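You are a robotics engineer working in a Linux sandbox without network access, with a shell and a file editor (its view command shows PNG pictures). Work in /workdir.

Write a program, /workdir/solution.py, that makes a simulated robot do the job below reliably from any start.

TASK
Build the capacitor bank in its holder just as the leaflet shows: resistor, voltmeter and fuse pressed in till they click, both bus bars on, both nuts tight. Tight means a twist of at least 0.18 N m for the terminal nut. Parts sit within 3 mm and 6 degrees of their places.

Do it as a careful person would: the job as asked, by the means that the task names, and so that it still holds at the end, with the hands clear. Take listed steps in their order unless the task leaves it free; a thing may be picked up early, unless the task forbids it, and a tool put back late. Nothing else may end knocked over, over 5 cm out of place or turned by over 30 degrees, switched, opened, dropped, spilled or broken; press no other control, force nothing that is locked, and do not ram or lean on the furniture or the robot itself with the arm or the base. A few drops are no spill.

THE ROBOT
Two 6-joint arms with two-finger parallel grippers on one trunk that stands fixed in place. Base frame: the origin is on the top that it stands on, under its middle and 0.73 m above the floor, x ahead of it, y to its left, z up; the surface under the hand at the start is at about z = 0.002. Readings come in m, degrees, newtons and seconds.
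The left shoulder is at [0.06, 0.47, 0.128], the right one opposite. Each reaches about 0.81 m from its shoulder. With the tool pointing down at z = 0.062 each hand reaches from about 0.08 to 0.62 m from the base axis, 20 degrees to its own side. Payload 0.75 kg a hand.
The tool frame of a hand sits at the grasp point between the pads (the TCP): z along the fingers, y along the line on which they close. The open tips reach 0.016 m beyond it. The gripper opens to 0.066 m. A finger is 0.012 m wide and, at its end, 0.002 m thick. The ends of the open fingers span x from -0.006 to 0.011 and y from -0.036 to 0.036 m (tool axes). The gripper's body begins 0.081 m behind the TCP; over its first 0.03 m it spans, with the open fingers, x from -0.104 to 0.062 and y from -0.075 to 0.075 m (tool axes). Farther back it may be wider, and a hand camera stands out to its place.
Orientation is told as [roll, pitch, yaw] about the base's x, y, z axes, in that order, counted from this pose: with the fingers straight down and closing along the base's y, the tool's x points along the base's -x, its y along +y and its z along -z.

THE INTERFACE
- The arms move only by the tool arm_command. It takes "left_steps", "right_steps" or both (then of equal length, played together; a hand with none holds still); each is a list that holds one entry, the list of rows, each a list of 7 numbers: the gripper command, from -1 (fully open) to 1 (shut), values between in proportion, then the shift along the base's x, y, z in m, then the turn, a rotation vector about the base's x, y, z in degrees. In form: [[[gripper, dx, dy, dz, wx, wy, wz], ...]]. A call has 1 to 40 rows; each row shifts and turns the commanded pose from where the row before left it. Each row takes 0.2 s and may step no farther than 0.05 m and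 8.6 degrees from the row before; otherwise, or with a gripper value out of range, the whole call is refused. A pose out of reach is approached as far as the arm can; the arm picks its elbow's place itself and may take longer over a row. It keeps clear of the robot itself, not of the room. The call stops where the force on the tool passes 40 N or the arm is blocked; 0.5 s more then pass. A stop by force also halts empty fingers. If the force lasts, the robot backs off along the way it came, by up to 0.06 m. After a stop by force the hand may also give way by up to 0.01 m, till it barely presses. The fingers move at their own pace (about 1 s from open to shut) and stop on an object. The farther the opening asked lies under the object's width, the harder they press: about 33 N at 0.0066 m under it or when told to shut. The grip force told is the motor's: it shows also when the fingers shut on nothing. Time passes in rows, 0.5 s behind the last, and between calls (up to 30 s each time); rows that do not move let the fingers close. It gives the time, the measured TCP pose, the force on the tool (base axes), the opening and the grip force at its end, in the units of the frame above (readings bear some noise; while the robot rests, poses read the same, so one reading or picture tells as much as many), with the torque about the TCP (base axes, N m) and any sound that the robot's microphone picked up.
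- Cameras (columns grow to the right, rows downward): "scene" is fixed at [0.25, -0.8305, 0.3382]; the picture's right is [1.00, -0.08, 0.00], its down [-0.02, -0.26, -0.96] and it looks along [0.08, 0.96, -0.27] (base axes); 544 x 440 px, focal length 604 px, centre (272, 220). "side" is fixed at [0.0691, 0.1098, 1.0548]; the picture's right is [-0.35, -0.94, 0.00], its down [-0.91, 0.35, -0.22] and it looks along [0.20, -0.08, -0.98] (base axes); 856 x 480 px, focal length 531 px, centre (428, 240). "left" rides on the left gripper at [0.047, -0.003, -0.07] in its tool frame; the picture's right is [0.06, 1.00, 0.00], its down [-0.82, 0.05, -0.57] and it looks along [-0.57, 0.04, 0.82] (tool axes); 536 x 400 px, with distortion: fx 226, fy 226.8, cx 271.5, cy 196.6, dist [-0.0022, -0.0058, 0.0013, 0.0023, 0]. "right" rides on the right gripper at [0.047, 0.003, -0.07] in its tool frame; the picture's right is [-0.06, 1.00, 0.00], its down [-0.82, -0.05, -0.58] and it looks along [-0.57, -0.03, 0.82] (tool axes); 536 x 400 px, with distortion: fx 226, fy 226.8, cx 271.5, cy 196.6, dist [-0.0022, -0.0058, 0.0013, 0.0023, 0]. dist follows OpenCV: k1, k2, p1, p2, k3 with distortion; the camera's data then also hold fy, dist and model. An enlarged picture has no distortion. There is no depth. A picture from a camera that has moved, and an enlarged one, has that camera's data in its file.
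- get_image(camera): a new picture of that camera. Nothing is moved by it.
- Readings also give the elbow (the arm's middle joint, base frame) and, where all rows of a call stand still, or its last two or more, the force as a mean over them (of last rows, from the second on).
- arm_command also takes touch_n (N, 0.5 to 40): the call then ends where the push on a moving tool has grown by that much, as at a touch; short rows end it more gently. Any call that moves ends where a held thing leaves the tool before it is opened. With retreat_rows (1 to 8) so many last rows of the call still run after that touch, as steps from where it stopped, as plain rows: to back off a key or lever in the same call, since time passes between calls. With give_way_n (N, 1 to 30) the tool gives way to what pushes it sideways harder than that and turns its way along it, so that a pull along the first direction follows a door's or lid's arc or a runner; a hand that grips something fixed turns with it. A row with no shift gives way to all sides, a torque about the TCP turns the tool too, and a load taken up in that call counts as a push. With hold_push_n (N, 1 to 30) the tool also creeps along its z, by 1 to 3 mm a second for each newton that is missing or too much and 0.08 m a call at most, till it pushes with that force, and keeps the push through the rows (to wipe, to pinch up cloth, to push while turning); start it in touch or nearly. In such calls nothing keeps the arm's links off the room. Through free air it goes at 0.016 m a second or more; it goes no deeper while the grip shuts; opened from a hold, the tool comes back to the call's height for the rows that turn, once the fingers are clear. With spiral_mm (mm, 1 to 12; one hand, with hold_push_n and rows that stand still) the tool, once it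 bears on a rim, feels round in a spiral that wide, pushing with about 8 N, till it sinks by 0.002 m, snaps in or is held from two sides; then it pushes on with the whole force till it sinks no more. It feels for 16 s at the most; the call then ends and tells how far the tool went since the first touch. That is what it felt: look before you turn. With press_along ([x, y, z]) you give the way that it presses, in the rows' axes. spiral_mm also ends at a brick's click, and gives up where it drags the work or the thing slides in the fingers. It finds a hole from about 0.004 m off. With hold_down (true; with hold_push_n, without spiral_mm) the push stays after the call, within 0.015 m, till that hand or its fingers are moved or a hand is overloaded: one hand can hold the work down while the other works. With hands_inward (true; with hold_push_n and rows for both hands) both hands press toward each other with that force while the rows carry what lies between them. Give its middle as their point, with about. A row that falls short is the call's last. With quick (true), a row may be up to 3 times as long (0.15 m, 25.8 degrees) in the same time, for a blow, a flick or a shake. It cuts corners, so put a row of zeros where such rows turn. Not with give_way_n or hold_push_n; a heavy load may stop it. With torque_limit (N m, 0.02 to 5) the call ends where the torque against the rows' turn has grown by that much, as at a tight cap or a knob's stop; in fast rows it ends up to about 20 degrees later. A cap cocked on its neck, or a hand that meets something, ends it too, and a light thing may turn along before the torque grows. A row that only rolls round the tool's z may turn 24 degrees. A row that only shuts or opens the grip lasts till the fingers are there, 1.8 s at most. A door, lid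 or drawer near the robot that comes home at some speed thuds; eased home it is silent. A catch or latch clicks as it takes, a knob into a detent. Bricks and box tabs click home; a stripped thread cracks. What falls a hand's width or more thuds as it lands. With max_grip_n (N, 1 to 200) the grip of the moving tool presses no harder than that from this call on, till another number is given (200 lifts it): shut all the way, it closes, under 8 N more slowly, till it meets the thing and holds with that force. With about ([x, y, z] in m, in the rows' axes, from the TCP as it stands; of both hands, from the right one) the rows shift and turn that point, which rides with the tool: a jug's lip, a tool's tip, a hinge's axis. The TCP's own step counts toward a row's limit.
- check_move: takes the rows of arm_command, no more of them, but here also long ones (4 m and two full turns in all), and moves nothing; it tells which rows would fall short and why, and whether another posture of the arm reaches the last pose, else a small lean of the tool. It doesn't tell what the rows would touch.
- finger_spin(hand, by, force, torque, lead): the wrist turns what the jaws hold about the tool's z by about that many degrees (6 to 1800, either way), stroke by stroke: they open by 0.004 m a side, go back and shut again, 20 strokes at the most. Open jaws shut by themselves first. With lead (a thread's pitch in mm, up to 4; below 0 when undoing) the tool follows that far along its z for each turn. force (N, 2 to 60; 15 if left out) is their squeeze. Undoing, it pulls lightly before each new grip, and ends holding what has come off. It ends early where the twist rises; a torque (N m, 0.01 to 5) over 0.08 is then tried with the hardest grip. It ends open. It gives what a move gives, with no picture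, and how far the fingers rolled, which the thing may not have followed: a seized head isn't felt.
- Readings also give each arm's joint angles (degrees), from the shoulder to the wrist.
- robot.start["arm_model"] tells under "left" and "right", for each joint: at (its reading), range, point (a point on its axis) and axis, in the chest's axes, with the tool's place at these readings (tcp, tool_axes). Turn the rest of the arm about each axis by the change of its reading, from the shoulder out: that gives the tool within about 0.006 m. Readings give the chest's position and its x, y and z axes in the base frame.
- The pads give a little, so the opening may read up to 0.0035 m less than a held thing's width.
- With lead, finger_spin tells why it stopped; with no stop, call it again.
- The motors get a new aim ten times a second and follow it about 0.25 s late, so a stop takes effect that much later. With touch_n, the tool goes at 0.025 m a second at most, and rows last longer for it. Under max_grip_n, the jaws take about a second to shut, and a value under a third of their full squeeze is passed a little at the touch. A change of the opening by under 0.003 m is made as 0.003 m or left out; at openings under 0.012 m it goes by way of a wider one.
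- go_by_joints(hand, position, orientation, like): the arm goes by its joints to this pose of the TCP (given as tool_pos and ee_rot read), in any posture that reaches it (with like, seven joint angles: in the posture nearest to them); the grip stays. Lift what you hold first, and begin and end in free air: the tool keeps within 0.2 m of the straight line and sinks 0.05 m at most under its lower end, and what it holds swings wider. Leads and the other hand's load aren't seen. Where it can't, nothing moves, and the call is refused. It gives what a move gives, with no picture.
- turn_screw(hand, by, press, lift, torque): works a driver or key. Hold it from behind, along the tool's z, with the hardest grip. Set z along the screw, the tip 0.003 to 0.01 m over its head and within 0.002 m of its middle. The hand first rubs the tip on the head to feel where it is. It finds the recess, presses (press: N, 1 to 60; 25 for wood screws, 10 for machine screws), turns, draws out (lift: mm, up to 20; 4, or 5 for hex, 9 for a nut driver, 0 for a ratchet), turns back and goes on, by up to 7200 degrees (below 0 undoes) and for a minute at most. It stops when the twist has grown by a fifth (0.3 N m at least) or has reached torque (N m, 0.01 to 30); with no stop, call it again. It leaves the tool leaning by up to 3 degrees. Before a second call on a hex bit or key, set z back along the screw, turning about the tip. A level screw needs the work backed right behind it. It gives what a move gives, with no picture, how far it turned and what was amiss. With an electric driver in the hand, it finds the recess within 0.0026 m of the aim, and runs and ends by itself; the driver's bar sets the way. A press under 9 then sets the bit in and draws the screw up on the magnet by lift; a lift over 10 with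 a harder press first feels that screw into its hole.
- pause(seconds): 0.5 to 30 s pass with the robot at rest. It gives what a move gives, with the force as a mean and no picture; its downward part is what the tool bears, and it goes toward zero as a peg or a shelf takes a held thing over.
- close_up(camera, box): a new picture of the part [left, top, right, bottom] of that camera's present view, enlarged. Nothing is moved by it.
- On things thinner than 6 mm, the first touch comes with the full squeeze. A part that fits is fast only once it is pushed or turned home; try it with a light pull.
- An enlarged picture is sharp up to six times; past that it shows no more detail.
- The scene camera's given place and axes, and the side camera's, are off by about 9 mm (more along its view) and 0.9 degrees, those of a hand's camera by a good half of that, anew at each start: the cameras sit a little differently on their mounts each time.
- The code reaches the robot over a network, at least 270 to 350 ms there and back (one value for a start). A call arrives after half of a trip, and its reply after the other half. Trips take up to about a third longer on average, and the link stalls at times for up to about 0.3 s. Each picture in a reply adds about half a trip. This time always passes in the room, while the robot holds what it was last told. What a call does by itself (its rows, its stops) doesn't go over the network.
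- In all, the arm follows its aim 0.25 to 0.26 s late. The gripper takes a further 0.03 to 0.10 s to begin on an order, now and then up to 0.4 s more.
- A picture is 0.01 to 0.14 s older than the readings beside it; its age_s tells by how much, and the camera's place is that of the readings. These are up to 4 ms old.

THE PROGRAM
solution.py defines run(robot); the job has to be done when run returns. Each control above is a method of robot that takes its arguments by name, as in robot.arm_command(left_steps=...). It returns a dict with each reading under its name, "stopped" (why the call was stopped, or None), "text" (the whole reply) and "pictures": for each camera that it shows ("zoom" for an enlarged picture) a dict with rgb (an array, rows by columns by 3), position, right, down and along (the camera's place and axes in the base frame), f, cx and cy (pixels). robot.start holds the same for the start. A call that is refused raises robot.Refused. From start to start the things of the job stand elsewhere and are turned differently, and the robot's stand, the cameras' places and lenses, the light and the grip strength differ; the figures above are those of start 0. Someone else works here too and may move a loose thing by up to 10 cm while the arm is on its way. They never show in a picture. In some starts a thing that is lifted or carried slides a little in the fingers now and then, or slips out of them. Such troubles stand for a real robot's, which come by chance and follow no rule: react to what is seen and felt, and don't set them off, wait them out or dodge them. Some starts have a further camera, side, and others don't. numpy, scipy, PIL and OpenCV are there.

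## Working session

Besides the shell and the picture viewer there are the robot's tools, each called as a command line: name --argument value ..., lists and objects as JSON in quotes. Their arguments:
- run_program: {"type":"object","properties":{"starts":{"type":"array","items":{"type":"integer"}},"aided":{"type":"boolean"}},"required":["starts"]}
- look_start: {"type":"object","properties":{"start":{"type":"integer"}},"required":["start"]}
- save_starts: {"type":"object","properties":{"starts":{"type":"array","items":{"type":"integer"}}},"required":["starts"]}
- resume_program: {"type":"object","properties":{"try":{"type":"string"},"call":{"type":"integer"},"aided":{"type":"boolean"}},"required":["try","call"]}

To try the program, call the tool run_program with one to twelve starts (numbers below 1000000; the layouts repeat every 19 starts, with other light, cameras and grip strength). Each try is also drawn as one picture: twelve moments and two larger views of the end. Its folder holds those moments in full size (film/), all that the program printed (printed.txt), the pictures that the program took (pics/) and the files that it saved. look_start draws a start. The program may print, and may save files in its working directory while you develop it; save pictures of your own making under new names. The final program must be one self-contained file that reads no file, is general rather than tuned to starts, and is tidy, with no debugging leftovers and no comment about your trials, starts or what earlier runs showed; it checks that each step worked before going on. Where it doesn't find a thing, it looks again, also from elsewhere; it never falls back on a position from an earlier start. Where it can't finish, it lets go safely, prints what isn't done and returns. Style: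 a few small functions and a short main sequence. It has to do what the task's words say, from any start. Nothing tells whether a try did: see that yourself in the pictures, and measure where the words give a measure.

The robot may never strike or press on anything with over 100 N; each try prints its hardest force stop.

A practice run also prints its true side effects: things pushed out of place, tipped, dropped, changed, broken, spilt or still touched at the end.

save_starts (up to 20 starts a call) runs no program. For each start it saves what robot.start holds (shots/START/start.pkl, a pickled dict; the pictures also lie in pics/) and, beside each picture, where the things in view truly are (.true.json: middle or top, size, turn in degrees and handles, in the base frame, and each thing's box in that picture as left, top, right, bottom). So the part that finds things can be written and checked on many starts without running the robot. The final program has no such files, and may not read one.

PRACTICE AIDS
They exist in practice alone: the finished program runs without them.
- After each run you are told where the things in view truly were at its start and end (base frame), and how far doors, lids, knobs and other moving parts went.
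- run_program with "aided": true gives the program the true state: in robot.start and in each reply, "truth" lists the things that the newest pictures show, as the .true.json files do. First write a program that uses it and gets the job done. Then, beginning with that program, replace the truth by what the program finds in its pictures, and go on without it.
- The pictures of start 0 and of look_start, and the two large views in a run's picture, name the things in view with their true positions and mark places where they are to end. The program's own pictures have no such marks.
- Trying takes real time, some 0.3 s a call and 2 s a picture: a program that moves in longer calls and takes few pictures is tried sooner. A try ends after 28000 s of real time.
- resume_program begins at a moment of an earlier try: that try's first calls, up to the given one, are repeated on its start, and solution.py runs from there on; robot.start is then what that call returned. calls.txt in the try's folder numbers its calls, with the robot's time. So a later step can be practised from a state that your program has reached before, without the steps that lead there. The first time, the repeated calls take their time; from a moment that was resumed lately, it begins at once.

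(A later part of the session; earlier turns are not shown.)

```bash
cd /workdir; cat src/s0_geometry.py src/s1_shapes.py
```

```text
import collections
import itertools

import cv2
import numpy as np
from scipy.optimize import least_squares
from scipy.spatial import ConvexHull
from scipy.spatial.transform import Rotation

MM = 0.001
DEG = np.pi / 180


# ---------------------------------------------------------------- poses (4 x 4 matrices, or stacks of them)

def pose(shift=(0, 0, 0), turn=(0, 0, 0)):
    """The pose with this shift (m) and this rotation vector (rad)."""
    T = np.eye(4)
    T[:3, :3] = cv2.Rodrigues(np.array(turn, float))[0]
    T[:3, 3] = shift
    return T


def spin(axis, degrees):
    """The turn about the axis "x", "y" or "z"."""
    angle = np.asarray(degrees) * DEG
    i, j = {"x": (1, 2), "y": (2, 0), "z": (0, 1)}[axis]
    T = np.tile(np.eye(4), angle.shape + (1, 1))
    T[..., i, i] = T[..., j, j] = np.cos(angle)
    T[..., j, i], T[..., i, j] = np.sin(angle), -np.sin(angle)
    return T


def flat(x, y, z, yaw):
    return pose((x, y, z)) @ spin("z", yaw)


def raised(T, height):
    return pose((0, 0, height)) @ T


def inv(T):
    out = np.array(T)
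    out[..., :3, :3] = T[..., :3, :3].swapaxes(-1, -2)
    out[..., :3, 3:] = -out[..., :3, :3] @ T[..., :3, 3:]
    return out


def carry(T, points):
    points = np.asarray(points)
    return points @ T[..., :3, :3].swapaxes(-1, -2) + (T[..., :3, 3] if points.ndim == 1 else T[..., None, :3, 3])


def twist(T):
    """Shift and rotation vector of a pose, as six numbers."""
    return np.concatenate([T[..., :3, 3], Rotation.from_matrix(T[..., :3, :3]).as_rotvec()], -1)


def heading(direction):
    return np.arctan2(direction[..., 1], direction[..., 0]) / DEG


def wrapped(degrees):
    return (degrees + 180) % 360 - 180


def norm(v):
    return np.linalg.norm(v, axis=-1)


# ---------------------------------------------------------------- shapes: painted convex solids

PAINTS = {
    "plate": (200, 200, 198), "rim": (235, 235, 233), "wall": (140, 140, 138), "black": (50, 50, 54),
    "red": (200, 55, 52), "brass": (205, 165, 60), "blue": (35, 60, 165), "green": (60, 160, 90),
    "yellow": (205, 180, 45), "orange": (205, 100, 45), "copper": (200, 125, 65), "white": (220, 220, 222),
    "lid": (65, 65, 68), "key": (165, 170, 180), "glass": (85, 80, 75), "hole": (50, 35, 20),
    "finger": (45, 43, 42), "any": (175, 185, 180),
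}


def box(x, y, z, bevel=0):
    """Corners of a box with these ranges and bevelled edges."""
    corners = np.array(list(itertools.product(x, y, z)), float)
    inward = np.sign(corners.mean(0) - corners) * bevel
    return np.vstack([corners + inward * (1 - keep) for keep in np.eye(3)])


def lathe(profile, at=(0, 0), angles=np.arange(0, 360, 10)):
    """Corners of an upright round solid with this profile of (radius, height)."""
    return np.array([(at[0] + r * np.cos(a), at[1] + r * np.sin(a), z) for r, z in profile for a in angles * DEG])


def disc(radius, z, at=(0, 0)):
    return lathe([(radius, z - 0.05), (radius, z)], at)


class Shape:
    """Solids, given as (paint, corners in mm), with points along their edges. "any" only hides things."""

    def __init__(self, solids, spacing=1.5):
        self.solids, edges = [], []
        for paint, corners in solids:
            corners = np.unique(corners.round(6), axis=0) * MM
            hull = ConvexHull(corners)
            normals = hull.equations[:, :3]
            self.solids.append((paint, corners[hull.vertices], np.unique(hull.equations.round(7), axis=0)))
            for i, k in itertools.product(range(len(normals)), range(3)):
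                j = hull.neighbors[i, k]
                if paint != "any" and i < j and normals[i] @ normals[j] < 0.9999:
                    a, b = corners[np.delete(hull.simplices[i], k)]
                    count = int(norm(b - a) / (spacing * MM) + 0.7)
                    for t in (np.arange(count) + 0.5) / max(count, 1):
                        edges.append(np.r_[a + t * (b - a), (b - a) / norm(b - a), normals[i], normals[j],
                                           len(self.solids) - 1])
        self.edges = np.array(edges).reshape(-1, 13)
        self.corners = np.vstack([corners for _, corners, _ in self.solids])
        self.blocks = [((c.max(0) + c.min(0)) / 2, np.ptp(c, axis=0) / 2, len(c) > 30) for _, c, _ in self.solids
                       if np.ptp(c[:, 2]) > 1.5 * MM]


def socket(x, length, width):
    """The four walls of a socket in the holder's front row."""
    ranges = [((x - length, x + length), sorted((FRONT_ROW + s * width, FRONT_ROW + s * (width - 3.2))))
              for s in (-1, 1)]
    ranges += [(sorted((x + s * length, x + s * (length - 3.2))), (FRONT_ROW - width, FRONT_ROW + width))
               for s in (-1, 1)]
    return [("black", box(xs, ys, (0, 6.7))) for xs, ys in ranges]


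def holder_shape():
    solids = [("plate", box((-155, 155), (-82, 38.1), (-5, 0), 1))] + socket(-85, 28.6, 11.1) + socket(0, 27.6, 16.6)
    solids += [("black", lathe([(12.8, 0), (12.8, 11.8)], (85, FRONT_ROW))), ("any", disc(11, 11.9, (85, FRONT_ROW)))]
    for x in RINGS:
        solids += [("wall", lathe([(24.7, 0), (24.7, 14)], (x, 0))), ("rim", disc(24.7, 14.05, (x, 0))),
                   ("wall", disc(21.6, 14.1, (x, 0))), ("any", box((x - 6, x + 6), (-25, -20), (0, 14.2)))]
    for paint, at in POSTS.items():
        solids += [(paint, lathe([(10.5, 0), (8.8, 63.3)], at)),
                   ("brass", lathe([(3.2, 63.3), (3.2, 73.5), (2.2, 75)], at))]
    return Shape(solids, 2)


def can_shape():
    solids = [("blue", lathe([(19, 0), (20, 1), (20, 60)])), ("lid", disc(18, 60.1)),
              ("key", box((-3.6, 3.6), (-26, -19), (1, 14))), ("any", box((-7.5, 7.5), (-20.3, -18), (14, 58)))]
    for paint, at in (("white", (0, -10)), ("red", (0, 10))):
        solids += [(paint, lathe([(6.8, 60), (6.8, 61)], at)), ("any", lathe([(5, 60), (5, 63), (2.6, 70.5)], at))]
    return Shape(solids)


def bar_shape(paint):
    solids = [(paint, box((-119, 119), (-7.5, 7.5), (0, 3))), (paint, box((-41, -13), (-6, 6), (3, 27), 1))]
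    for x in range(-108, 109, 54):
        solids += [("copper", disc(6.5, 3.1, (x, 0))), ("any", disc(4, 3.2, (x, 0)))]
    return Shape(solids)


def finger_shape(opening, halo=0):
    """Both fingers in the tool's frame; with a halo (mm) they only hide what is behind them."""
    solids = []
    for side in (-1, 1):
        tip = box((-1.6 - halo, 8.2 + halo), (-halo / 2, 1.9 + halo), (16.7 + halo,) * 2)
        root = box((-19.3 - halo, 18.6 + halo), (4.8 - halo, 23.7 + halo), (-34.3, -34.3))
        for paint, corners in (("any" if halo else "finger", np.vstack([tip, root])),
                               ("any", np.vstack([root, box((-32, 32), (0, 32), (-62, -45))]))):
            solids.append((paint, (corners + (0, opening / 2, 0)) * (1, side, 1)))
    return Shape(solids)


FRONT_ROW, RINGS, POSTS = -58, (-81, -27, 27, 81), {"black": (-135, -10), "red": (135, 10)}
PLATE_TOP = 0.01
LETTERING = ((-18.5, -11.5), (-9, -3), (1.2, 12.2), (14.6, 18.3))
HOLDER = holder_shape()
SHAPES = {
    "resistor": Shape([("green", box((-25, 25), (-7.6, 7.6), (0, 22), 1.15))]
                      + [("any", box(word, (-2.2, 2.2), (22, 22.05))) for word in LETTERING], 1),
    "voltmeter": Shape([("yellow", box((-24, 24), (-13.05, 13.05), (0, 24.15), 1.2)),
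                        ("glass", box((-18.5, 18.5), (-2.7, 9.65), (24, 24.6)))], 1),
    "fuse": Shape([("orange", lathe([(9, 12.8), (9, 30.7), (8, 31.9)])),
                   ("brass", lathe([(7.7, 0), (8.7, 1.2), (8.7, 12.8)]))], 1),
    "can": can_shape(),
    "black bar": bar_shape("black"),
    "red bar": bar_shape("red"),
    "nut": Shape([("brass", lathe([(13.5, 3), (13.5, 17), (12.5, 18)])), ("hole", disc(3.1, 18.1)),
                  ("any", lathe([(7, 0), (7, 3)]))], 1),
}
```

```bash
cd /workdir; cat src/s2_fit.py src/s3_kinematics.py
```

```text
# ---------------------------------------------------------------- fitting shapes to pictures

def features(rgb):
    """Two hue components and a weak brightness: shading and colour casts change them little."""
    r, g, b = np.moveaxis(np.asarray(rgb, np.float32), -1, 0)
    total = r + g + b + 24
    return np.stack([(r - g) / total, ((r + g) / 2 - b) / total, 0.2 * np.log(total)], -1)


class View:
    """An undistorted picture and the pose of its camera."""

    def __init__(self, picture, camera):
        self.rgb, self.camera = picture["rgb"], camera
        self.f, self.centre = picture["f"], np.array([picture["cx"], picture["cy"]])
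        self.size = np.array(self.rgb.shape[1::-1])
        self.features = features(cv2.GaussianBlur(self.rgb.astype(np.float32), (0, 0), 0.8))

    def project(self, points):
        local = carry(inv(self.camera), points)
        return self.f * local[..., :2] / np.maximum(local[..., 2:], 1e-3) + self.centre - PIXEL

    def rays(self, pixels):
        pixels = np.atleast_2d(pixels)
        return np.c_[(pixels + PIXEL - self.centre) / self.f, np.ones(len(pixels))] @ self.camera[:3, :3].T

    def on_level(self, pixels, z):
        rays = self.rays(pixels)
        return self.camera[:3, 3] + rays * (z - self.camera[2, 3]) / np.minimum(rays[:, 2:], -1e-3)

    def inside(self, pixels, margin=2):
        return np.all((pixels >= margin) & (pixels < self.size - margin - 1), axis=-1)

    def sample(self, pixels):
        grid = np.asarray(pixels, np.float32).reshape(len(pixels), -1, 2)
        return cv2.remap(self.features, grid, None, cv2.INTER_LINEAR, borderMode=cv2.BORDER_REPLICATE)

    def cast(self, pixels, scene):
        """Paint, depth and index in the scene of what each pixel should show ("" and -1: the ground)."""
        paints = np.full(len(pixels), "", "U8")
        depths, owners = np.full(len(pixels), np.inf), np.full(len(pixels), -1)
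        rays = self.rays(pixels)
        for owner, (shape, T) in enumerate(scene):
            eye, local = carry(inv(T), self.camera[:3, 3]), rays @ T[:3, :3]
            to_camera = inv(self.camera) @ T
            for paint, corners, planes in shape.solids:
                seen = carry(to_camera, corners)
                near = np.arange(len(pixels))
                if seen[:, 2].min() > 1e-3:
                    outline = self.f * seen[:, :2] / seen[:, 2:] + self.centre
                    near = np.flatnonzero(np.all((pixels > outline.min(0) - 2) & (pixels < outline.max(0) + 2), 1))
                if len(near):
                    slope = local[near] @ planes[:, :3].T
                    t = -(planes[:, :3] @ eye + planes[:, 3]) / np.where(slope == 0, 1e-12, slope)
                    enter, leave = np.where(slope < 0, t, 0).max(1), np.where(slope < 0, np.inf, t).min(1)
                    hit = (enter < leave) & (enter < depths[near])
                    paints[near[hit]], depths[near[hit]], owners[near[hit]] = paint, enter[hit], owner
        return paints, depths, owners


PIXEL = 0.5
PAINT_FEATURES = {paint: features(rgb) for paint, rgb in PAINTS.items()}


def edge_normals(view, T, points, tangents):
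    pixels = view.project(carry(T, points))
    along = view.project(carry(T, points + 1e-4 * tangents)) - pixels
    return pixels, along[:, ::-1] * (1, -1) / np.maximum(norm(along), 1e-9)[:, None]


def outline(view, shape, T, others, most=700):
    """The shape's edge points that part two paints in this view: points, tangents, inner and outer paint."""
    sight = shape.edges[:, :3] - carry(inv(T), view.camera[:3, 3])
    edges = shape.edges[(sight * shape.edges[:, 6:9]).sum(1) * (sight * shape.edges[:, 9:12]).sum(1) < 0]
    edges = edges[view.inside(view.project(carry(T, edges[:, :3])), 4)]
    edges = edges[::len(edges) // (2 * most) + 1]
    points, tangents = edges[:, :3], edges[:, 3:6]
    pixels, normals = edge_normals(view, T, points, tangents)
    outward = view.project(carry(T, points + 1e-4 * (edges[:, 6:9] + edges[:, 9:12]))) - pixels
    sign = np.sign((outward * normals).sum(1))[:, None]
    probes = np.vstack([pixels + step * sign * normals for step in (-2.5, -0.4, 0.4, 2.5)])
    paints, depths, _ = (a.reshape(4, -1) for a in view.cast(probes, [(shape, T)] + others))
    own = np.array([shape.solids[int(i)][0] for i in edges[:, 12]], "U8")
    depth = carry(inv(view.camera) @ T, points)[:, 2]
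    keep = ((paints[0] == own) & (paints[1] == own) & (paints[2] != own) & (paints[2] == paints[3])
            & (paints[2] != "any") & (depths[1] > depth - 0.006) & (depths[2] > depth - 0.001))
    return points[keep], (tangents * sign)[keep], own[keep], paints[2][keep]


def find_edges(view, T, edges, reach):
    """Where the expected step of colour lies across each edge point: offset (px), strength, pixels, normals."""
    points, tangents, inner, outer = edges
    pixels, normals = edge_normals(view, T, points, tangents)
    steps = np.arange(-int(reach) - 2, int(reach) + 3)
    profile = view.sample(pixels[:, None] + steps[:, None] * normals[:, None])
    change = profile[:, :-2] - profile[:, 2:]
    behind = np.array([PAINT_FEATURES.get(paint, seen) for paint, seen in zip(outer, profile[:, -1])])
    wanted = np.array([PAINT_FEATURES[paint] for paint in inner]) - behind
    wanted[np.isin(inner, ("black", "finger")) & (outer == ""), 2] = -0.15
    size = np.maximum(norm(wanted), 0.05)
    score = np.einsum("nsk,nk->ns", change, wanted / size[:, None] ** 2)
    peaks = (score[:, 1:-1] >= score[:, :-2]) & (score[:, 1:-1] >= score[:, 2:])
    ranked = np.where(peaks, np.minimum(score[:, 1:-1], 0.5), 0) * np.exp(-0.7 * (steps[2:-2] / reach) ** 2)
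    best, rows = ranked.argmax(1) + 1, np.arange(len(points))
    a, b, c = (score[rows, best + k] for k in (-1, 0, 1))
    offset = steps[best + 1] + np.clip(0.5 * (a - c) / np.minimum(a - 2 * b + c, -1e-6), -0.5, 0.5)
    return offset, np.clip((b - 0.06) / 0.12, 0, 1) * (ranked.max(1) > 0), pixels, normals


def fit(views, shape, T, spread, reach, others=(), prior=None):
    """Move a shape onto its edges in the views, searching up to reach (m) away.

    spread: how far (3 x m, 3 x rad, in its own axes) it may lie from the prior pose.
    Returns the pose, the share of its outline that was found, and the information matrix.
    """
    prior, stiffness = T if prior is None else prior, np.diag(1 / np.square(spread))
    scales = [view.f / max(carry(inv(view.camera), T[:3, 3])[2], 0.08) for view in views]
    for stage, shrink in enumerate((1, 0.7, 0.45, 0.25, 0.12, 0, 0)):
        if stage in (0, 2, 5):
            outlines = [outline(view, shape, T, list(others)) for view in views]
        found = []
        for view, edges, scale in zip(views, outlines, scales):
            if len(edges[0]):
                span = np.clip(reach * scale * shrink, 3, 60)
                offset, strength, pixels, normals = find_edges(view, T, edges, span)
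                found.append((view, edges[0], pixels + offset[:, None] * normals, normals, strength, span))
        if not found:
            return T, 0.0, np.zeros((6, 6))
        for _ in range(3):
            error = twist(inv(prior) @ T)
            information, pull, share = np.zeros((6, 6)), -stiffness @ error, []
            for view, points, targets, normals, strength, span in found:
                miss = ((targets - view.project(carry(T, points))) * normals).sum(1)
                weight = strength / (1 + (miss / (0.3 * span)) ** 2) ** 2 / (span * 0.7) ** 2
                slopes = edge_slopes(view, T, points, normals)
                information += slopes.T @ (weight[:, None] * slopes)
                pull += slopes.T @ (weight * miss)
                share.append(strength * (np.abs(miss) < 1.5))
            step = np.linalg.solve(information + stiffness, pull)
            T = T @ pose(step[:3], step[3:])
    return T, float(np.concatenate(share).mean()), information


def edge_slopes(view, T, points, normals):
    """How each edge point moves across its edge (px) with a small motion of the shape in its own axes."""
    to_camera = inv(view.camera) @ T
    local = carry(to_camera, points)
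    across = np.c_[normals, -(normals * local[:, :2]).sum(1) / local[:, 2]] * (view.f / local[:, 2:])
    across = across @ to_camera[:3, :3]
    return np.c_[across, np.cross(points, across)]


# ---------------------------------------------------------------- the arms' joints (degrees)

LINKS = [("z", (0, 0, 0)), ("y", (0, 0, 0)), ("y", (0.06, 0, 0.3)), ("z", (0, 0, 0.3)), ("y", (0, 0, 0)),
         ("z", (0, 0, 0.1997))]
LINK_POSES = [pose(shift) for _, shift in LINKS]
JOINT_LOW, JOINT_HIGH = np.array([-120, -95, 31, -110, 8, -165]), np.array([120, 66, 165, 110, 122, 165])


def link_frames(shoulder, joints):
    frames = [pose(shoulder)]
    for k, (axis, _) in enumerate(LINKS):
        frames.append(frames[-1] @ LINK_POSES[k] @ spin(axis, joints[..., k]))
    return frames[1:]


def tool_at(shoulder, joints):
    return link_frames(shoulder, joints)[-1]


def joints_for(shoulder, tool):
    """The joint angles, elbow up, that put the tool there; out of reach the elbow comes out straight."""
    wrist = tool[..., :3, 3] - LINKS[5][1][2] * tool[..., :3, 2] - shoulder
    (offset, _, rise), fore = LINKS[2][1], LINKS[3][1][2]
    upper, crook = np.hypot(offset, rise), np.arctan2(offset, rise)
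    bend = np.arccos(np.clip((norm(wrist) ** 2 - upper ** 2 - fore ** 2) / (2 * upper * fore), -1, 1))
    lean = np.arctan2(norm(wrist[..., :2]), wrist[..., 2]) - np.arctan2(np.sin(bend), upper / fore + np.cos(bend))
    waist, lift, elbow = heading(wrist), (lean - crook) / DEG, (bend + crook) / DEG
    R = spin("y", -lift - elbow) @ spin("z", -waist) @ tool
    return np.stack([waist, lift, elbow, heading(R[..., 2]), np.arccos(np.clip(R[..., 2, 2], -1, 1)) / DEG,
                     heading(R[..., 2, :] * (-1, 1, 1, 1))], -1)


def within_reach(joints):
    return np.all((joints >= JOINT_LOW) & (joints <= JOINT_HIGH), axis=-1)


def lag_range(joints):
    """How far the aim of each joint lies from its reading: the sag, less and plus the friction."""
    lift, fore = joints[1] * DEG, (joints[1] + joints[2]) * DEG
    hand = tool_at(np.zeros(3), np.r_[0, joints[1:]])[0, 2]
    sag = -np.array([0, 0.83 * np.sin(lift + 0.2) + 0.66 * np.sin(fore) + 0.26 * hand,
                     0.45 * np.sin(fore) + 0.18 * hand, 0, 0, 0])
    friction = np.array([0.1, 0.1 + 0.45 * abs(sag[1]), 0.27, 0.12, 0.16, 0.1])
    return sag - friction, sag + friction
```

```bash
cd /workdir; cat src/s4_arm.py src/s5_calibration.py
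```

```text
# ---------------------------------------------------------------- an arm with its gripper and camera

DOWN = np.diag([-1.0, 1, -1, 1])
FULL_OPENING = 0.066


def camera_pose(picture):
    axes = Rotation.from_matrix(np.array([picture["right"], picture["down"], picture["along"]]).T)
    return pose(picture["position"], axes.as_rotvec())


class Arm:
    """Poses and joint angles are the true ones, as far as the calibration (offsets, mount) knows them."""

    def __init__(self, robot, name):
        self.robot, self.name = robot, name
        self.shoulder = carry(pose(robot.start["chest position"]), robot.start["arm_model"][name]["point"][1])
        self.lens = robot.start["pictures"][name]
        self.offsets, self.grip = np.zeros(6), -1.0
        self.take(robot.start)
        self.mount = inv(self.tool) @ camera_pose(self.lens)

    def take(self, reply, aim=None):
        """Note the readings of a reply. Without a known aim, the joints are taken to rest at their sag."""
        turn = Rotation.from_euler("xyz", reply[self.name + "_ee_rot"], degrees=True).as_rotvec()
        self.read = joints_for(self.shoulder, pose(reply[self.name + "_tool_pos"], turn) @ DOWN)
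        self.opening, self.reply = reply[self.name + "_grip_width"], reply
        self.aim = self.read + np.mean(lag_range(self.read), 0) if aim is None else aim

    @property
    def joints(self):
        return self.read + self.offsets

    @property
    def tool(self):
        return tool_at(self.shoulder, self.joints)

    def command(self, aims, rest, **options):
        """Lead the joints' aim through these angles, then stand still for some rows."""
        poses = tool_at(self.shoulder, np.vstack([self.aim] + list(aims) + [aims[-1]] * rest))
        rows = np.c_[np.full(len(poses) - 1, self.grip), np.diff(poses[:, :3, 3], axis=0),
                     twist(poses[1:] @ inv(poses[:-1]))[:, 3:] / DEG]
        for first in range(0, len(rows), 40):
            reply = self.robot.arm_command(**{self.name + "_steps": [rows[first:first + 40].tolist()]}, **options)
            if reply["stopped"]:
                return self.take(reply)
        self.take(reply, aims[-1])

    def follow(self, path, rest=2, pace=0.04, **options):
        """Move through these joint angles in free air, leading each joint by its sag and friction."""
        here, lag, aims = self.joints, self.aim - self.read, []
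        for goal in path:
            steps = np.linspace(here, goal, 9)
            poses = tool_at(self.shoulder, steps)
            moves = twist(inv(poses[:-1]) @ poses[1:])
            rows = int(8 * max(norm(moves[:, :3]).max() / pace, norm(moves[:, 3:]).max() / (7 * DEG))) + 1
            for joints in np.linspace(here, goal, rows + 1)[1:]:
                lag = np.clip(lag + (goal - here) / rows, *lag_range(joints))
                aims.append(joints - self.offsets + lag)
            here = goal
        self.command(aims, rest, **options)
        self.aim = self.read + np.clip(self.aim - self.read, *lag_range(self.read))
        return not self.reply["stopped"]

    def correction(self, joints, target, points):
        """The change of elbow and wrist that brings these points of the tool to where the target pose has them.

        Waist and shoulder stay, since they start with a jerk.
        """
        def miss(angles):
            tool = tool_at(self.shoulder, angles)
            gaps = (carry(tool, points) - carry(target, points)) * (1, 1, 0.5) / np.sqrt(len(points))
            return np.r_[gaps.ravel() / MM, 0.3 * twist(inv(target) @ tool)[3:] / DEG]

        error = miss(joints)
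        slopes = np.array([(miss(joints + 0.1 * step) - error) / 0.1 for step in np.eye(6)[2:]]).T
        return np.r_[0, 0, np.linalg.lstsq(slopes, -error, rcond=None)[0]]

    def poised(self, target, points, height):
        """The joint angles this high over the target from which elbow and wrist alone can reach it."""
        joints = self.reachable(target)
        for _ in range(2):
            joints = joints + self.correction(joints, raised(target, height), points)
        return joints

    def relax(self, joints=slice(None)):
        """Take the load off these joints, so that they rest in the middle of their friction."""
        aim = self.aim.copy()
        aim[joints] = (self.read + np.mean(lag_range(self.read), 0))[joints]
        self.command([aim], 0)

    def trim(self, target, points):
        """A short step toward the target; returns by how much the points stayed higher than meant."""
        step = 0.85 * self.correction(self.joints, target, points)
        meant = carry(tool_at(self.shoulder, self.joints + step), points)[:, 2].mean()
        self.command(np.linspace(self.aim, self.aim + step, int(abs(step).max() / 0.8) + 2)[1:], 1)
        return carry(self.tool, points)[:, 2].mean() - meant

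    def miss(self, target, points):
        """How far these points of the tool lie beside (at most) and over (at most) their places."""
        gaps = carry(self.tool, points) - carry(target, points)
        return norm(gaps[:, :2]).max(), gaps[:, 2].mean()

    def open_to(self, opening):
        """Choose the opening for the next moves."""
        self.grip = float(np.clip(1 - 2 * opening / FULL_OPENING, -1, 1))
        return opening

    def set_opening(self, opening):
        self.open_to(opening)
        self.command([self.aim], 1)

    def view(self, points=None):
        """A picture, enlarged around these points of the room if any are given."""
        size = np.array(self.lens["rgb"].shape[1::-1])
        middle, scale = size / 2, 1.0
        if points is not None:
            local = carry(inv(self.tool @ self.mount), points)
            pixels = self.lens["f"] * local[:, :2] / np.maximum(local[:, 2:], 0.02) + (self.lens["cx"], self.lens["cy"])
            low, high = np.clip([pixels.min(0), pixels.max(0)], 0, size)
            scale = np.clip(((high - low + 16) / size).max(), 0.2, 1)
            middle = np.clip((low + high) / 2, scale * size / 2, size - scale * size / 2)
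        corners = np.r_[middle - scale * size / 2, middle + scale * size / 2].round().astype(int)
        reply = self.robot.close_up(camera=self.name, box=corners.tolist())
        return View(reply["pictures"]["zoom"], self.tool @ self.mount)

    def fingers(self):
        return finger_shape(self.opening / MM, 1.5), self.tool

    def reachable(self, tool):
        """Joint angles for this pose, leaning the tool about its grasp point as far as the reach demands."""
        outward = tool[:3, 3] - self.shoulder
        axis = np.cross(tool[:3, 2], outward)
        for lean in np.arange(0, 60, 0.5):
            turn = pose(turn=axis / norm(axis) * lean * DEG)
            joints = joints_for(self.shoulder, pose(tool[:3, 3]) @ turn @ pose(-tool[:3, 3]) @ tool)
            if joints[2] >= JOINT_LOW[2] and joints[4] <= JOINT_HIGH[4]:
                break
        return joints


# ---------------------------------------------------------------- finding the holder and calibrating the arms on it

class Trouble(Exception):
    """A step that could not be done."""


def aimed(arm, point, distance, outward=0, sideways=0, roll=0):
    """The joint angles from which the hand's camera sees the point, with the tool leaning and rolled so."""
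    bearing = flat(*point, heading(point - arm.shoulder))
    return arm.reachable(bearing @ spin("y", -outward) @ spin("x", sideways) @ spin("z", roll) @ DOWN
                         @ pose((-0.02, 0, -distance)))


PARKING = np.array([0.26, 0, 0.17])


def is_parked(arm):
    return norm(arm.tool[:3, 3] - arm.shoulder - PARKING) < 0.05


def park(arm):
    """Take the hand up and out of the other one's way."""
    if not is_parked(arm):
        arm.follow([arm.reachable(raised(arm.tool, max(0.2 - arm.tool[2, 3], 0))),
                    arm.reachable(pose(arm.shoulder + PARKING) @ DOWN)], 0)


def from_above(view, height, step):
    """The view laid out on a level: its features, which cells it sees, and the cells' places."""
    xs, ys = np.arange(-0.06, 0.66, step), np.arange(-0.62, 0.62, step)
    places = np.stack(np.broadcast_arrays(xs[:, None], ys[None], height), -1)
    pixels = view.project(places)
    return view.sample(pixels), view.inside(pixels).astype(np.float32), places


def find_holder(view, others):
    """The holder's pose and found share, from where the pattern of its plate and sockets matches best."""
    def contrast(light, seen):
        fine, coarse = (cv2.GaussianBlur(light * seen, (0, 0), s) / (cv2.GaussianBlur(seen, (0, 0), s) + 1e-3)
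                        for s in (1.5, 7))
        return np.tanh((fine - coarse) / 0.06) * seen

    colours, seen, places = from_above(view, PLATE_TOP, 2 * MM)
    picture, guesses = contrast(colours[..., 2], seen), []
    cells = np.stack(np.meshgrid(*[np.arange(-180, 181, 2)] * 2, 0, indexing="ij"), -1)[:, :, 0]
    for yaw in range(-130, -49, 4):
        x, y, _ = np.moveaxis(carry(spin("z", -yaw), cells), -1, 0)
        pattern = np.where((abs(x) < 155) & (y > -82) & (y < 38), 0.12, 0).astype(np.float32)
        pattern[np.hypot(x - 85, y - FRONT_ROW) < 13] = -0.12
        for middle, length, width in ((-85, 29, 11.5), (0, 28, 17)):
            pattern[abs(np.maximum(abs(x - middle) - length, abs(y - FRONT_ROW) - width) + 2.5) < 2.5] = -0.12
        pattern = contrast(pattern, np.ones_like(pattern))
        match = cv2.filter2D(picture, -1, pattern / np.sum(pattern ** 2), borderType=cv2.BORDER_CONSTANT)
        guesses.append((match.max(), *places.reshape(-1, 3)[match.argmax()], yaw))
    return max((fit_holder(view, flat(*guess[1:]), others) for guess in sorted(guesses)[-4:]), key=lambda f: f[1])


def fit_holder(view, guess, others):
    spread = [0.03] * 3 + [0.1] * 3
    return fit([view], HOLDER, fit([view], HOLDER, guess, spread, 0.015, others)[0], spread, 0.005, others)


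def sighting(view, T, information):
    """A fitted pose as the camera saw it, and the matrix that scales its errors to their spread."""
    spread = np.linalg.inv(information + 0.01 * np.eye(6)) + np.diag(np.repeat([0.2 * MM, 0.12 * DEG], 3) ** 2)
    return inv(view.camera) @ T, np.linalg.cholesky(np.linalg.inv(spread)).T


def adjust(arms, told, holder, sightings):
    """Set the arms' joint offsets and camera mounts to what explains the sightings; returns the holder's pose."""
    spread = np.r_[np.tile([1.2, 0.8, 0.8, 2.5, 1.2, 3] + [4 * MM] * 3 + [0.4 * DEG] * 3, 2), 0.05, 0.05, 10]

    def apply(x):
        for arm, mount, own in zip(arms, told, (x * spread)[:24].reshape(2, 12)):
            arm.offsets, arm.mount = own[:6], pose(own[6:9], own[9:]) @ mount
        dx, dy, turn = (x * spread)[24:]
        return flat(holder[0, 3] + dx, holder[1, 3] + dy, PLATE_TOP, heading(holder[:, 0]) + turn)

    def errors(x):
        place, misses = apply(x), []
        for arm, read, seen, scale in sightings:
            chain = np.eye(4) if read is None else inv(place) @ tool_at(arm.shoulder, read + arm.offsets)
            misses.append(scale @ twist(chain @ arm.mount @ seen))
        return np.concatenate(misses + [x])

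    return apply(least_squares(errors, np.zeros(27), loss="soft_l1", f_scale=2, max_nfev=30).x)


def calibrate(arms):
    """Show the holder to each hand's camera from many sides; returns the holder's pose."""
    told, sightings, holder = [arm.mount for arm in arms], [], None
    looks = [(30, 0.24, 10, 0, 60), (30, 0.18, 10, 0, 140), (80, 0.17, 0, 0, 90), (70, 0.17, 15, 25, 30),
             (-30, 0.18, 35, 0, -20), (60, 0.16, 10, -25, -80), (50, 0.15, 5, 0, -140), (110, 0.15, 0, 0, -60),
             (60, 0.26, 40, 0, 0)]
    for arm in arms:
        views, side = [], np.sign(arm.shoulder[1])
        for y, x in itertools.product((0.03, 0.15), (0.35, 0.25, 0.45)):
            if holder is None:
                arm.follow([aimed(arm, np.array([x, side * y, 0]), 0.28, 10, 0, side * 55)])
                found, share, _ = find_holder(arm.view(), [arm.fingers()])
                holder = found if share > 0.5 else None
        if holder is None:
            raise Trouble("the holder was not found")
        for along, distance, outward, sideways, roll in looks:
            point = carry(holder, (-side * along * MM, -0.025, 0))
            arm.follow([aimed(arm, point, distance, outward, side * sideways, side * roll)])
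            views.append(view := arm.view())
            found, share, information = fit_holder(view, holder, [arm.fingers()])
            if share < 0.6:
                found, share, information = find_holder(view, [arm.fingers()])
            if share >= 0.6:
                sightings.append((arm, arm.read, *sighting(view, found, information)))
                holder = adjust(arms, told, holder, sightings)
        if sum(seen[0] is arm for seen in sightings) < 5:
            raise Trouble("the holder could not be seen well enough")
        for view in views:
            view.camera = arm.mount
        found, share, information = fit(views, finger_shape(arm.opening / MM), np.eye(4),
                                        [2 * MM] * 3 + [0.2 * DEG] * 3, 0.005)
        if share > 0.6:
            sightings.append((arm, None, *sighting(views[0], found, information)))
            holder = adjust(arms, told, holder, sightings)
        park(arm)
    return holder
```

```bash
cd /workdir; cat src/s6_bench.py src/s7_planner.py
```

```text
# ---------------------------------------------------------------- the parts, their places and what stands in the way

PAD_TIP = np.array([3.3, 0, 16.7]) * MM
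ROUND = range(0, 360, 15)
UPRIGHT, ON_SIDE, ABOUT_FACE = np.eye(4), spin("x", 90), spin("z", 180)


class Kind:
    """A kind of part. Lengths are given in mm.

    pinches: (point, frame whose y is the closing line, width); passes: how far the fingertips may pass the point;
    places: (x, y, z, yaw) in the holder; entry: how deep it goes into or onto its place.
    """

    def __init__(self, name, pinches, passes, places, entry, flips, rests=(UPRIGHT,), any_yaw=False):
        self.name, self.shape, self.entry, self.any_yaw = name, SHAPES[name], entry * MM, any_yaw
        self.places = [flat(x * MM, y * MM, z * MM, yaw) for x, y, z, yaw in places]
        self.rests = [raised(rest, -carry(rest, self.shape.corners)[:, 2].min()) for rest in rests]
        options = [(pose(np.array(point) * MM) @ frame @ spin("y", pitch) @ DOWN @ pose((0, 0, depth * MM) - PAD_TIP),
                    width * MM, 1 - depth / max(passes))
                   for (point, frame, width), pitch, depth in itertools.product(pinches, range(-180, 180, 10), passes)]
        options = [option for option in options if any(from_the_top(rest @ option[0]) for rest in rests)]
        self.grasps, self.widths, self.shallow = map(np.array, zip(*options))
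        low, high = self.shape.corners.min(0), self.shape.corners.max(0)
        self.middle, self.size = (low + high) / 2, high - low
        self.bounds = lattice(low, high, 0.03)
        self.lookalikes = pose(self.middle * (1, 0, 1)) @ np.array([UPRIGHT, *flips]) @ pose(-self.middle * (1, 0, 1))
        self.paint, self.is_long = self.shape.solids[0][0], self.size[0] > 0.1
        self.level = 0.004 if self.is_long else carry(self.rests[-1], self.middle)[2] + 0.003


def lattice(low, high, spacing):
    axes = [np.linspace(a, b, int(np.ceil((b - a) / spacing)) + 1) for a, b in zip(low, high)]
    return np.array(list(itertools.product(*axes)))


def from_the_top(tools):
    """Whether a hand comes from above and closes along the level."""
    return (tools[..., 2, 2] < -0.48) & (np.abs(tools[..., 2, 1]) < 0.2)


def around(point, widths, frame=UPRIGHT):
    return [(point, frame @ spin("z", yaw), width) for yaw, width in widths.items()]


KINDS = {kind.name: kind for kind in [
    Kind("resistor", around((0, 0, 14.5), {0: 15, 90: 50, 180: 15, 270: 50})
         + around((0, 0, 11), {0: 22, 180: 22}, ON_SIDE), (0.5, 3, 5), [(-85, FRONT_ROW, 0, 0)], 6.7,
         [spin(axis, 180) for axis in "xyz"], (UPRIGHT, ON_SIDE)),
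    Kind("voltmeter", around((0, 0, 15), {0: 26, 90: 48, 180: 26, 270: 48}), (3, 5.5), [(0, FRONT_ROW, 0, 0)], 6.7,
         [ABOUT_FACE]),
    Kind("fuse", around((0, 0, 21), dict.fromkeys(ROUND, 18)), (2.5, 6), [(85, FRONT_ROW, 0, 0)], 11.8,
         [spin("x", 180)], (UPRIGHT, ON_SIDE), any_yaw=True),
    Kind("can", around((0, 0, 42), dict.fromkeys(ROUND, 40)), (8,), [(x, 0, 0, 0) for x in RINGS], 14,
         spin("z", range(10, 360, 10))),
    Kind("black bar", around((-27, 0, 16), {0: 12, 180: 12}), (7,), [(-27, -10, 63.3, 0)], 11.7, [ABOUT_FACE]),
    Kind("red bar", around((-27, 0, 16), {0: 12, 180: 12}), (7,), [(27, 10, 63.3, 180)], 11.7, [ABOUT_FACE]),
    Kind("nut", around((0, 0, 10.5), dict.fromkeys(ROUND, 27)), (3, 5.5), [(*at, 66.3, 0) for at in POSTS.values()],
         8.7, [], any_yaw=True),
]}


class Part:
    def __init__(self, kind, T):
        self.kind, self.pose, self.place = kind, T, None

    @property
    def middle(self):
        return carry(self.pose, self.kind.middle)

    @property
    def bottom(self):
        return carry(self.pose, self.kind.shape.corners)[:, 2].min()


def hand_points(opening):
    """Points on the fingers, then on the gripper's rail, camera, bracket and wrist, in the tool's frame."""
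    finger = [(x, y, 16.7 - back) for back in (0, 8, 17, 27, 39, 51)
              for x in (-3 - 0.45 * back, 3.3, 9.6 + 0.32 * back) for y in (0, 2.5 + 0.42 * back)]
    finger = np.array(finger) * MM + (0, opening / 2, 0)
    return np.vstack([finger, finger * (1, -1, 1), HAND_BODY])


HAND_BODY = np.vstack([lattice((-24, -75, -68), (24, 75, -68), 30), lattice((42, -10, -64), (55, 10, -64), 20),
                       lattice((63, -10, -76), (63, 10, -76), 20), lattice((-96, -24, -86), (-56, 24, -86), 25),
                       lattice((-106, -24, -106), (-106, 24, -106), 25),
                       lattice((-40, -40, -220), (40, 40, -140), 80)]) * MM


def distances(points, block):
    """How far the points lie outside a block: (pose, half size, whether it is round about its z)."""
    T, half, is_round = block
    over = np.abs(carry(inv(T), points)) - half
    if is_round:
        over = np.stack([norm(over[..., :2] + half[:2]) - half[0], over[..., 2]], -1)
    return norm(np.maximum(over, 0)) + np.minimum(over.max(-1), 0)


def slab(foot, low, high):
    """The room of a leaflet whose foot runs along y at this x and which leans back."""
    middle = pose((foot, (low + high) / 2, 0)) @ spin("y", 28) @ pose((0.1, 0, 0.1))
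    return middle, np.array([0.1, (high - low) / 2, 0.21]), False


class Bench:
    """What is known of the table: the holder, the parts, and the room that belongs to other things."""

    def __init__(self, arms, holder):
        self.arms, self.holder, self.parts = arms, holder, []
        self.lost, self.failed_looks = None, []

    def missing(self):
        return [kind for kind in KINDS.values() if sum(part.kind is kind for part in self.parts) < len(kind.places)]

    def forget(self, part):
        self.parts.remove(part)
        self.lost = part.middle

    def scene(self, without=None):
        return [(HOLDER, self.holder)] + [(p.kind.shape, p.pose) for p in self.parts if p is not without]

    def obstacles(self, without=None):
        y, low, high = self.holder[1, 3], -0.8, 0.8
        for beside in [part.middle[1] for part in self.parts if part.middle[0] > LEAFLET_FOOT - 0.005]:
            low, high = (low, min(high, beside - 0.05)) if beside > y else (max(low, beside + 0.05), high)
        fixed = [slab(LEAFLET_FOOT, low, high), slab(0.39, y + 0.42, 1), slab(LEAFLET_FOOT, -1, y - 0.38),
                 (pose((0.3, y + 0.75, 0)), np.array([0.3, 0.25, 0.1]), False),
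                 (pose((0.4, y - 0.63, 0)), np.array([0.2, 0.25, 0.04]), False),
                 (np.eye(4), np.array([0.055, 0.055, 1]), True)]
        fixed += [(pose((0.06, side * 0.47, 0)), np.array([0.095, 0.095, 0.17]), True) for side in (-1, 1)]
        return fixed + [(T @ pose(middle), half, is_round) for shape, T in self.scene(without)
                        for middle, half, is_round in shape.blocks]

    def free_places(self, kind):
        taken = [part.place for part in self.parts if part.kind is kind]
        return [k for k in range(len(kind.places)) if k not in taken]


LEAFLET_FOOT = 0.515


def clearance(points, obstacles, floor=-1.0, most=0.04):
    """The least distance of each set of points (last but one axis) from the obstacles that rise above the floor."""
    least = np.full(points.shape[:-1], most)
    cloud = points.reshape(-1, 3)
    low, high = cloud.min(0), cloud.max(0)
    for block in obstacles:
        T, half, _ = block
        extent = np.abs(T[:3, :3]) @ half
        if T[2, 3] + extent[2] > floor + MM and np.all(np.abs(T[:3, 3] - (low + high) / 2) < extent + (high - low) / 2 + most):
            near = np.all(np.abs(points - T[:3, 3]) < extent + most, axis=-1)
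            least[near] = np.minimum(least[near], distances(points[near], block))
    return least.min(-1)


# ---------------------------------------------------------------- choosing arms, grasps and stops on the way

def approach_opening(width):
    return np.minimum(width + 0.016, FULL_OPENING)


def grasp_costs(arms, kind, T, floor, obstacles, fitting):
    """For each arm and grasp, how awkward it is to hold a part at this pose; fitting: it is being put in its place."""
    tools = T @ kind.grasps
    lean = np.arccos(np.clip(-tools[:, 2, 2], -1, 1)) / DEG
    costs = np.full((len(arms), len(tools)), np.inf)
    usable = from_the_top(tools) & (lean < (3 if fitting and kind.name == "nut" else 90))
    for width in np.unique(kind.widths[usable]):
        chosen = np.flatnonzero(usable & (kind.widths == width))
        points = carry(tools[chosen], hand_points(width + 0.008 if fitting else approach_opening(width)))
        heights = points[..., 2] - floor
        cost = 5 * np.exp(-clearance(points, obstacles, floor) / (4 * MM)) + 0.5 * kind.shallow[chosen]
        cost += (lean[chosen] / (25 if fitting else 45)) ** 2 + 0.3 * (width > 0.045)
        cost += np.exp((1.5 * MM - heights.min(1).clip(-0.01)) / (0.5 * MM))
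        cost += np.exp((0.012 - heights[:, -len(HAND_BODY):].min(1)) / 0.005)
        for own, arm in zip(costs, arms):
            joints = joints_for(arm.shoulder, raised(tools[chosen], 0.025))
            margins = np.minimum(joints - JOINT_LOW, JOINT_HIGH - joints) / (5, 5, 7, 8, 4, 8)
            margins[:, 4] = np.minimum(margins[:, 4], (joints[:, 4] - 20) / 10)
            own[chosen] = np.where(margins.min(1) > 0.4, cost + 2 * np.exp(-margins.clip(0)).sum(1), np.inf)
    return costs


def stops(bench, kind, obstacles):
    """Roomy poses on the table between the arms at which a part can be set down to be taken anew."""
    mat_edge = bench.holder[0, 3] - 0.145
    poses = []
    for band in (-0.1, 0, 0.1):
        spots = lattice((0.11, band - 0.04, 0), (0.29, band + 0.04, 0), 0.02)
        dislike = 0.1 * norm(spots - (0.18, 0, 0)) + 0.015 * (np.abs(spots[:, 0] - mat_edge) < 0.03)
        for rest, yaw in itertools.product(kind.rests, range(0, 360, 30)):
            turned = spin("z", yaw) @ rest
            turned[:2, 3] -= carry(turned, kind.middle)[:2]
            room = clearance(spots[:, None] + carry(turned, kind.bounds), obstacles, 0.002, 0.05)
            best = np.argmax(room - dislike)
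            if room[best] > 0.01:
                poses.append(pose(spots[best]) @ turned)
    return poses


Move = collections.namedtuple("Move", "cost part arm grasp width goal place")


def plan(bench, part):
    """The first move of the easiest way to bring the part to a free place; place is None for a stop on the table."""
    arms, kind, obstacles = bench.arms, part.kind, bench.obstacles(part)
    goals = [(bench.holder @ kind.places[k] @ spin("z", yaw), k) for k in bench.free_places(kind)
             for yaw in (ROUND if kind.any_yaw else [0])]
    goals += [(T, None) for T in stops(bench, kind, obstacles)]
    costs = np.array([grasp_costs(arms, kind, T, 0 if k is None else T[2, 3] + 0.0067 * (kind.name != "nut"), obstacles,
                                  k is not None) for T, k in goals], np.float32)
    final = np.array([k is not None for _, k in goals])
    rest = np.where(final, 0, np.inf)
    for _ in range(3):
        onward = (costs + rest[:, None, None]).min(0) + 1.5
        rest = np.where(final, 0, (costs + onward).min((1, 2)))
    totals = grasp_costs(arms, kind, part.pose, part.bottom, obstacles, False) + costs + rest[:, None, None] + 1.5
    goal, arm, grasp = np.unravel_index(totals.argmin(), totals.shape)
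    return Move(totals.min(), part, arms[arm], kind.grasps[grasp], kind.widths[grasp], *goals[goal])
```

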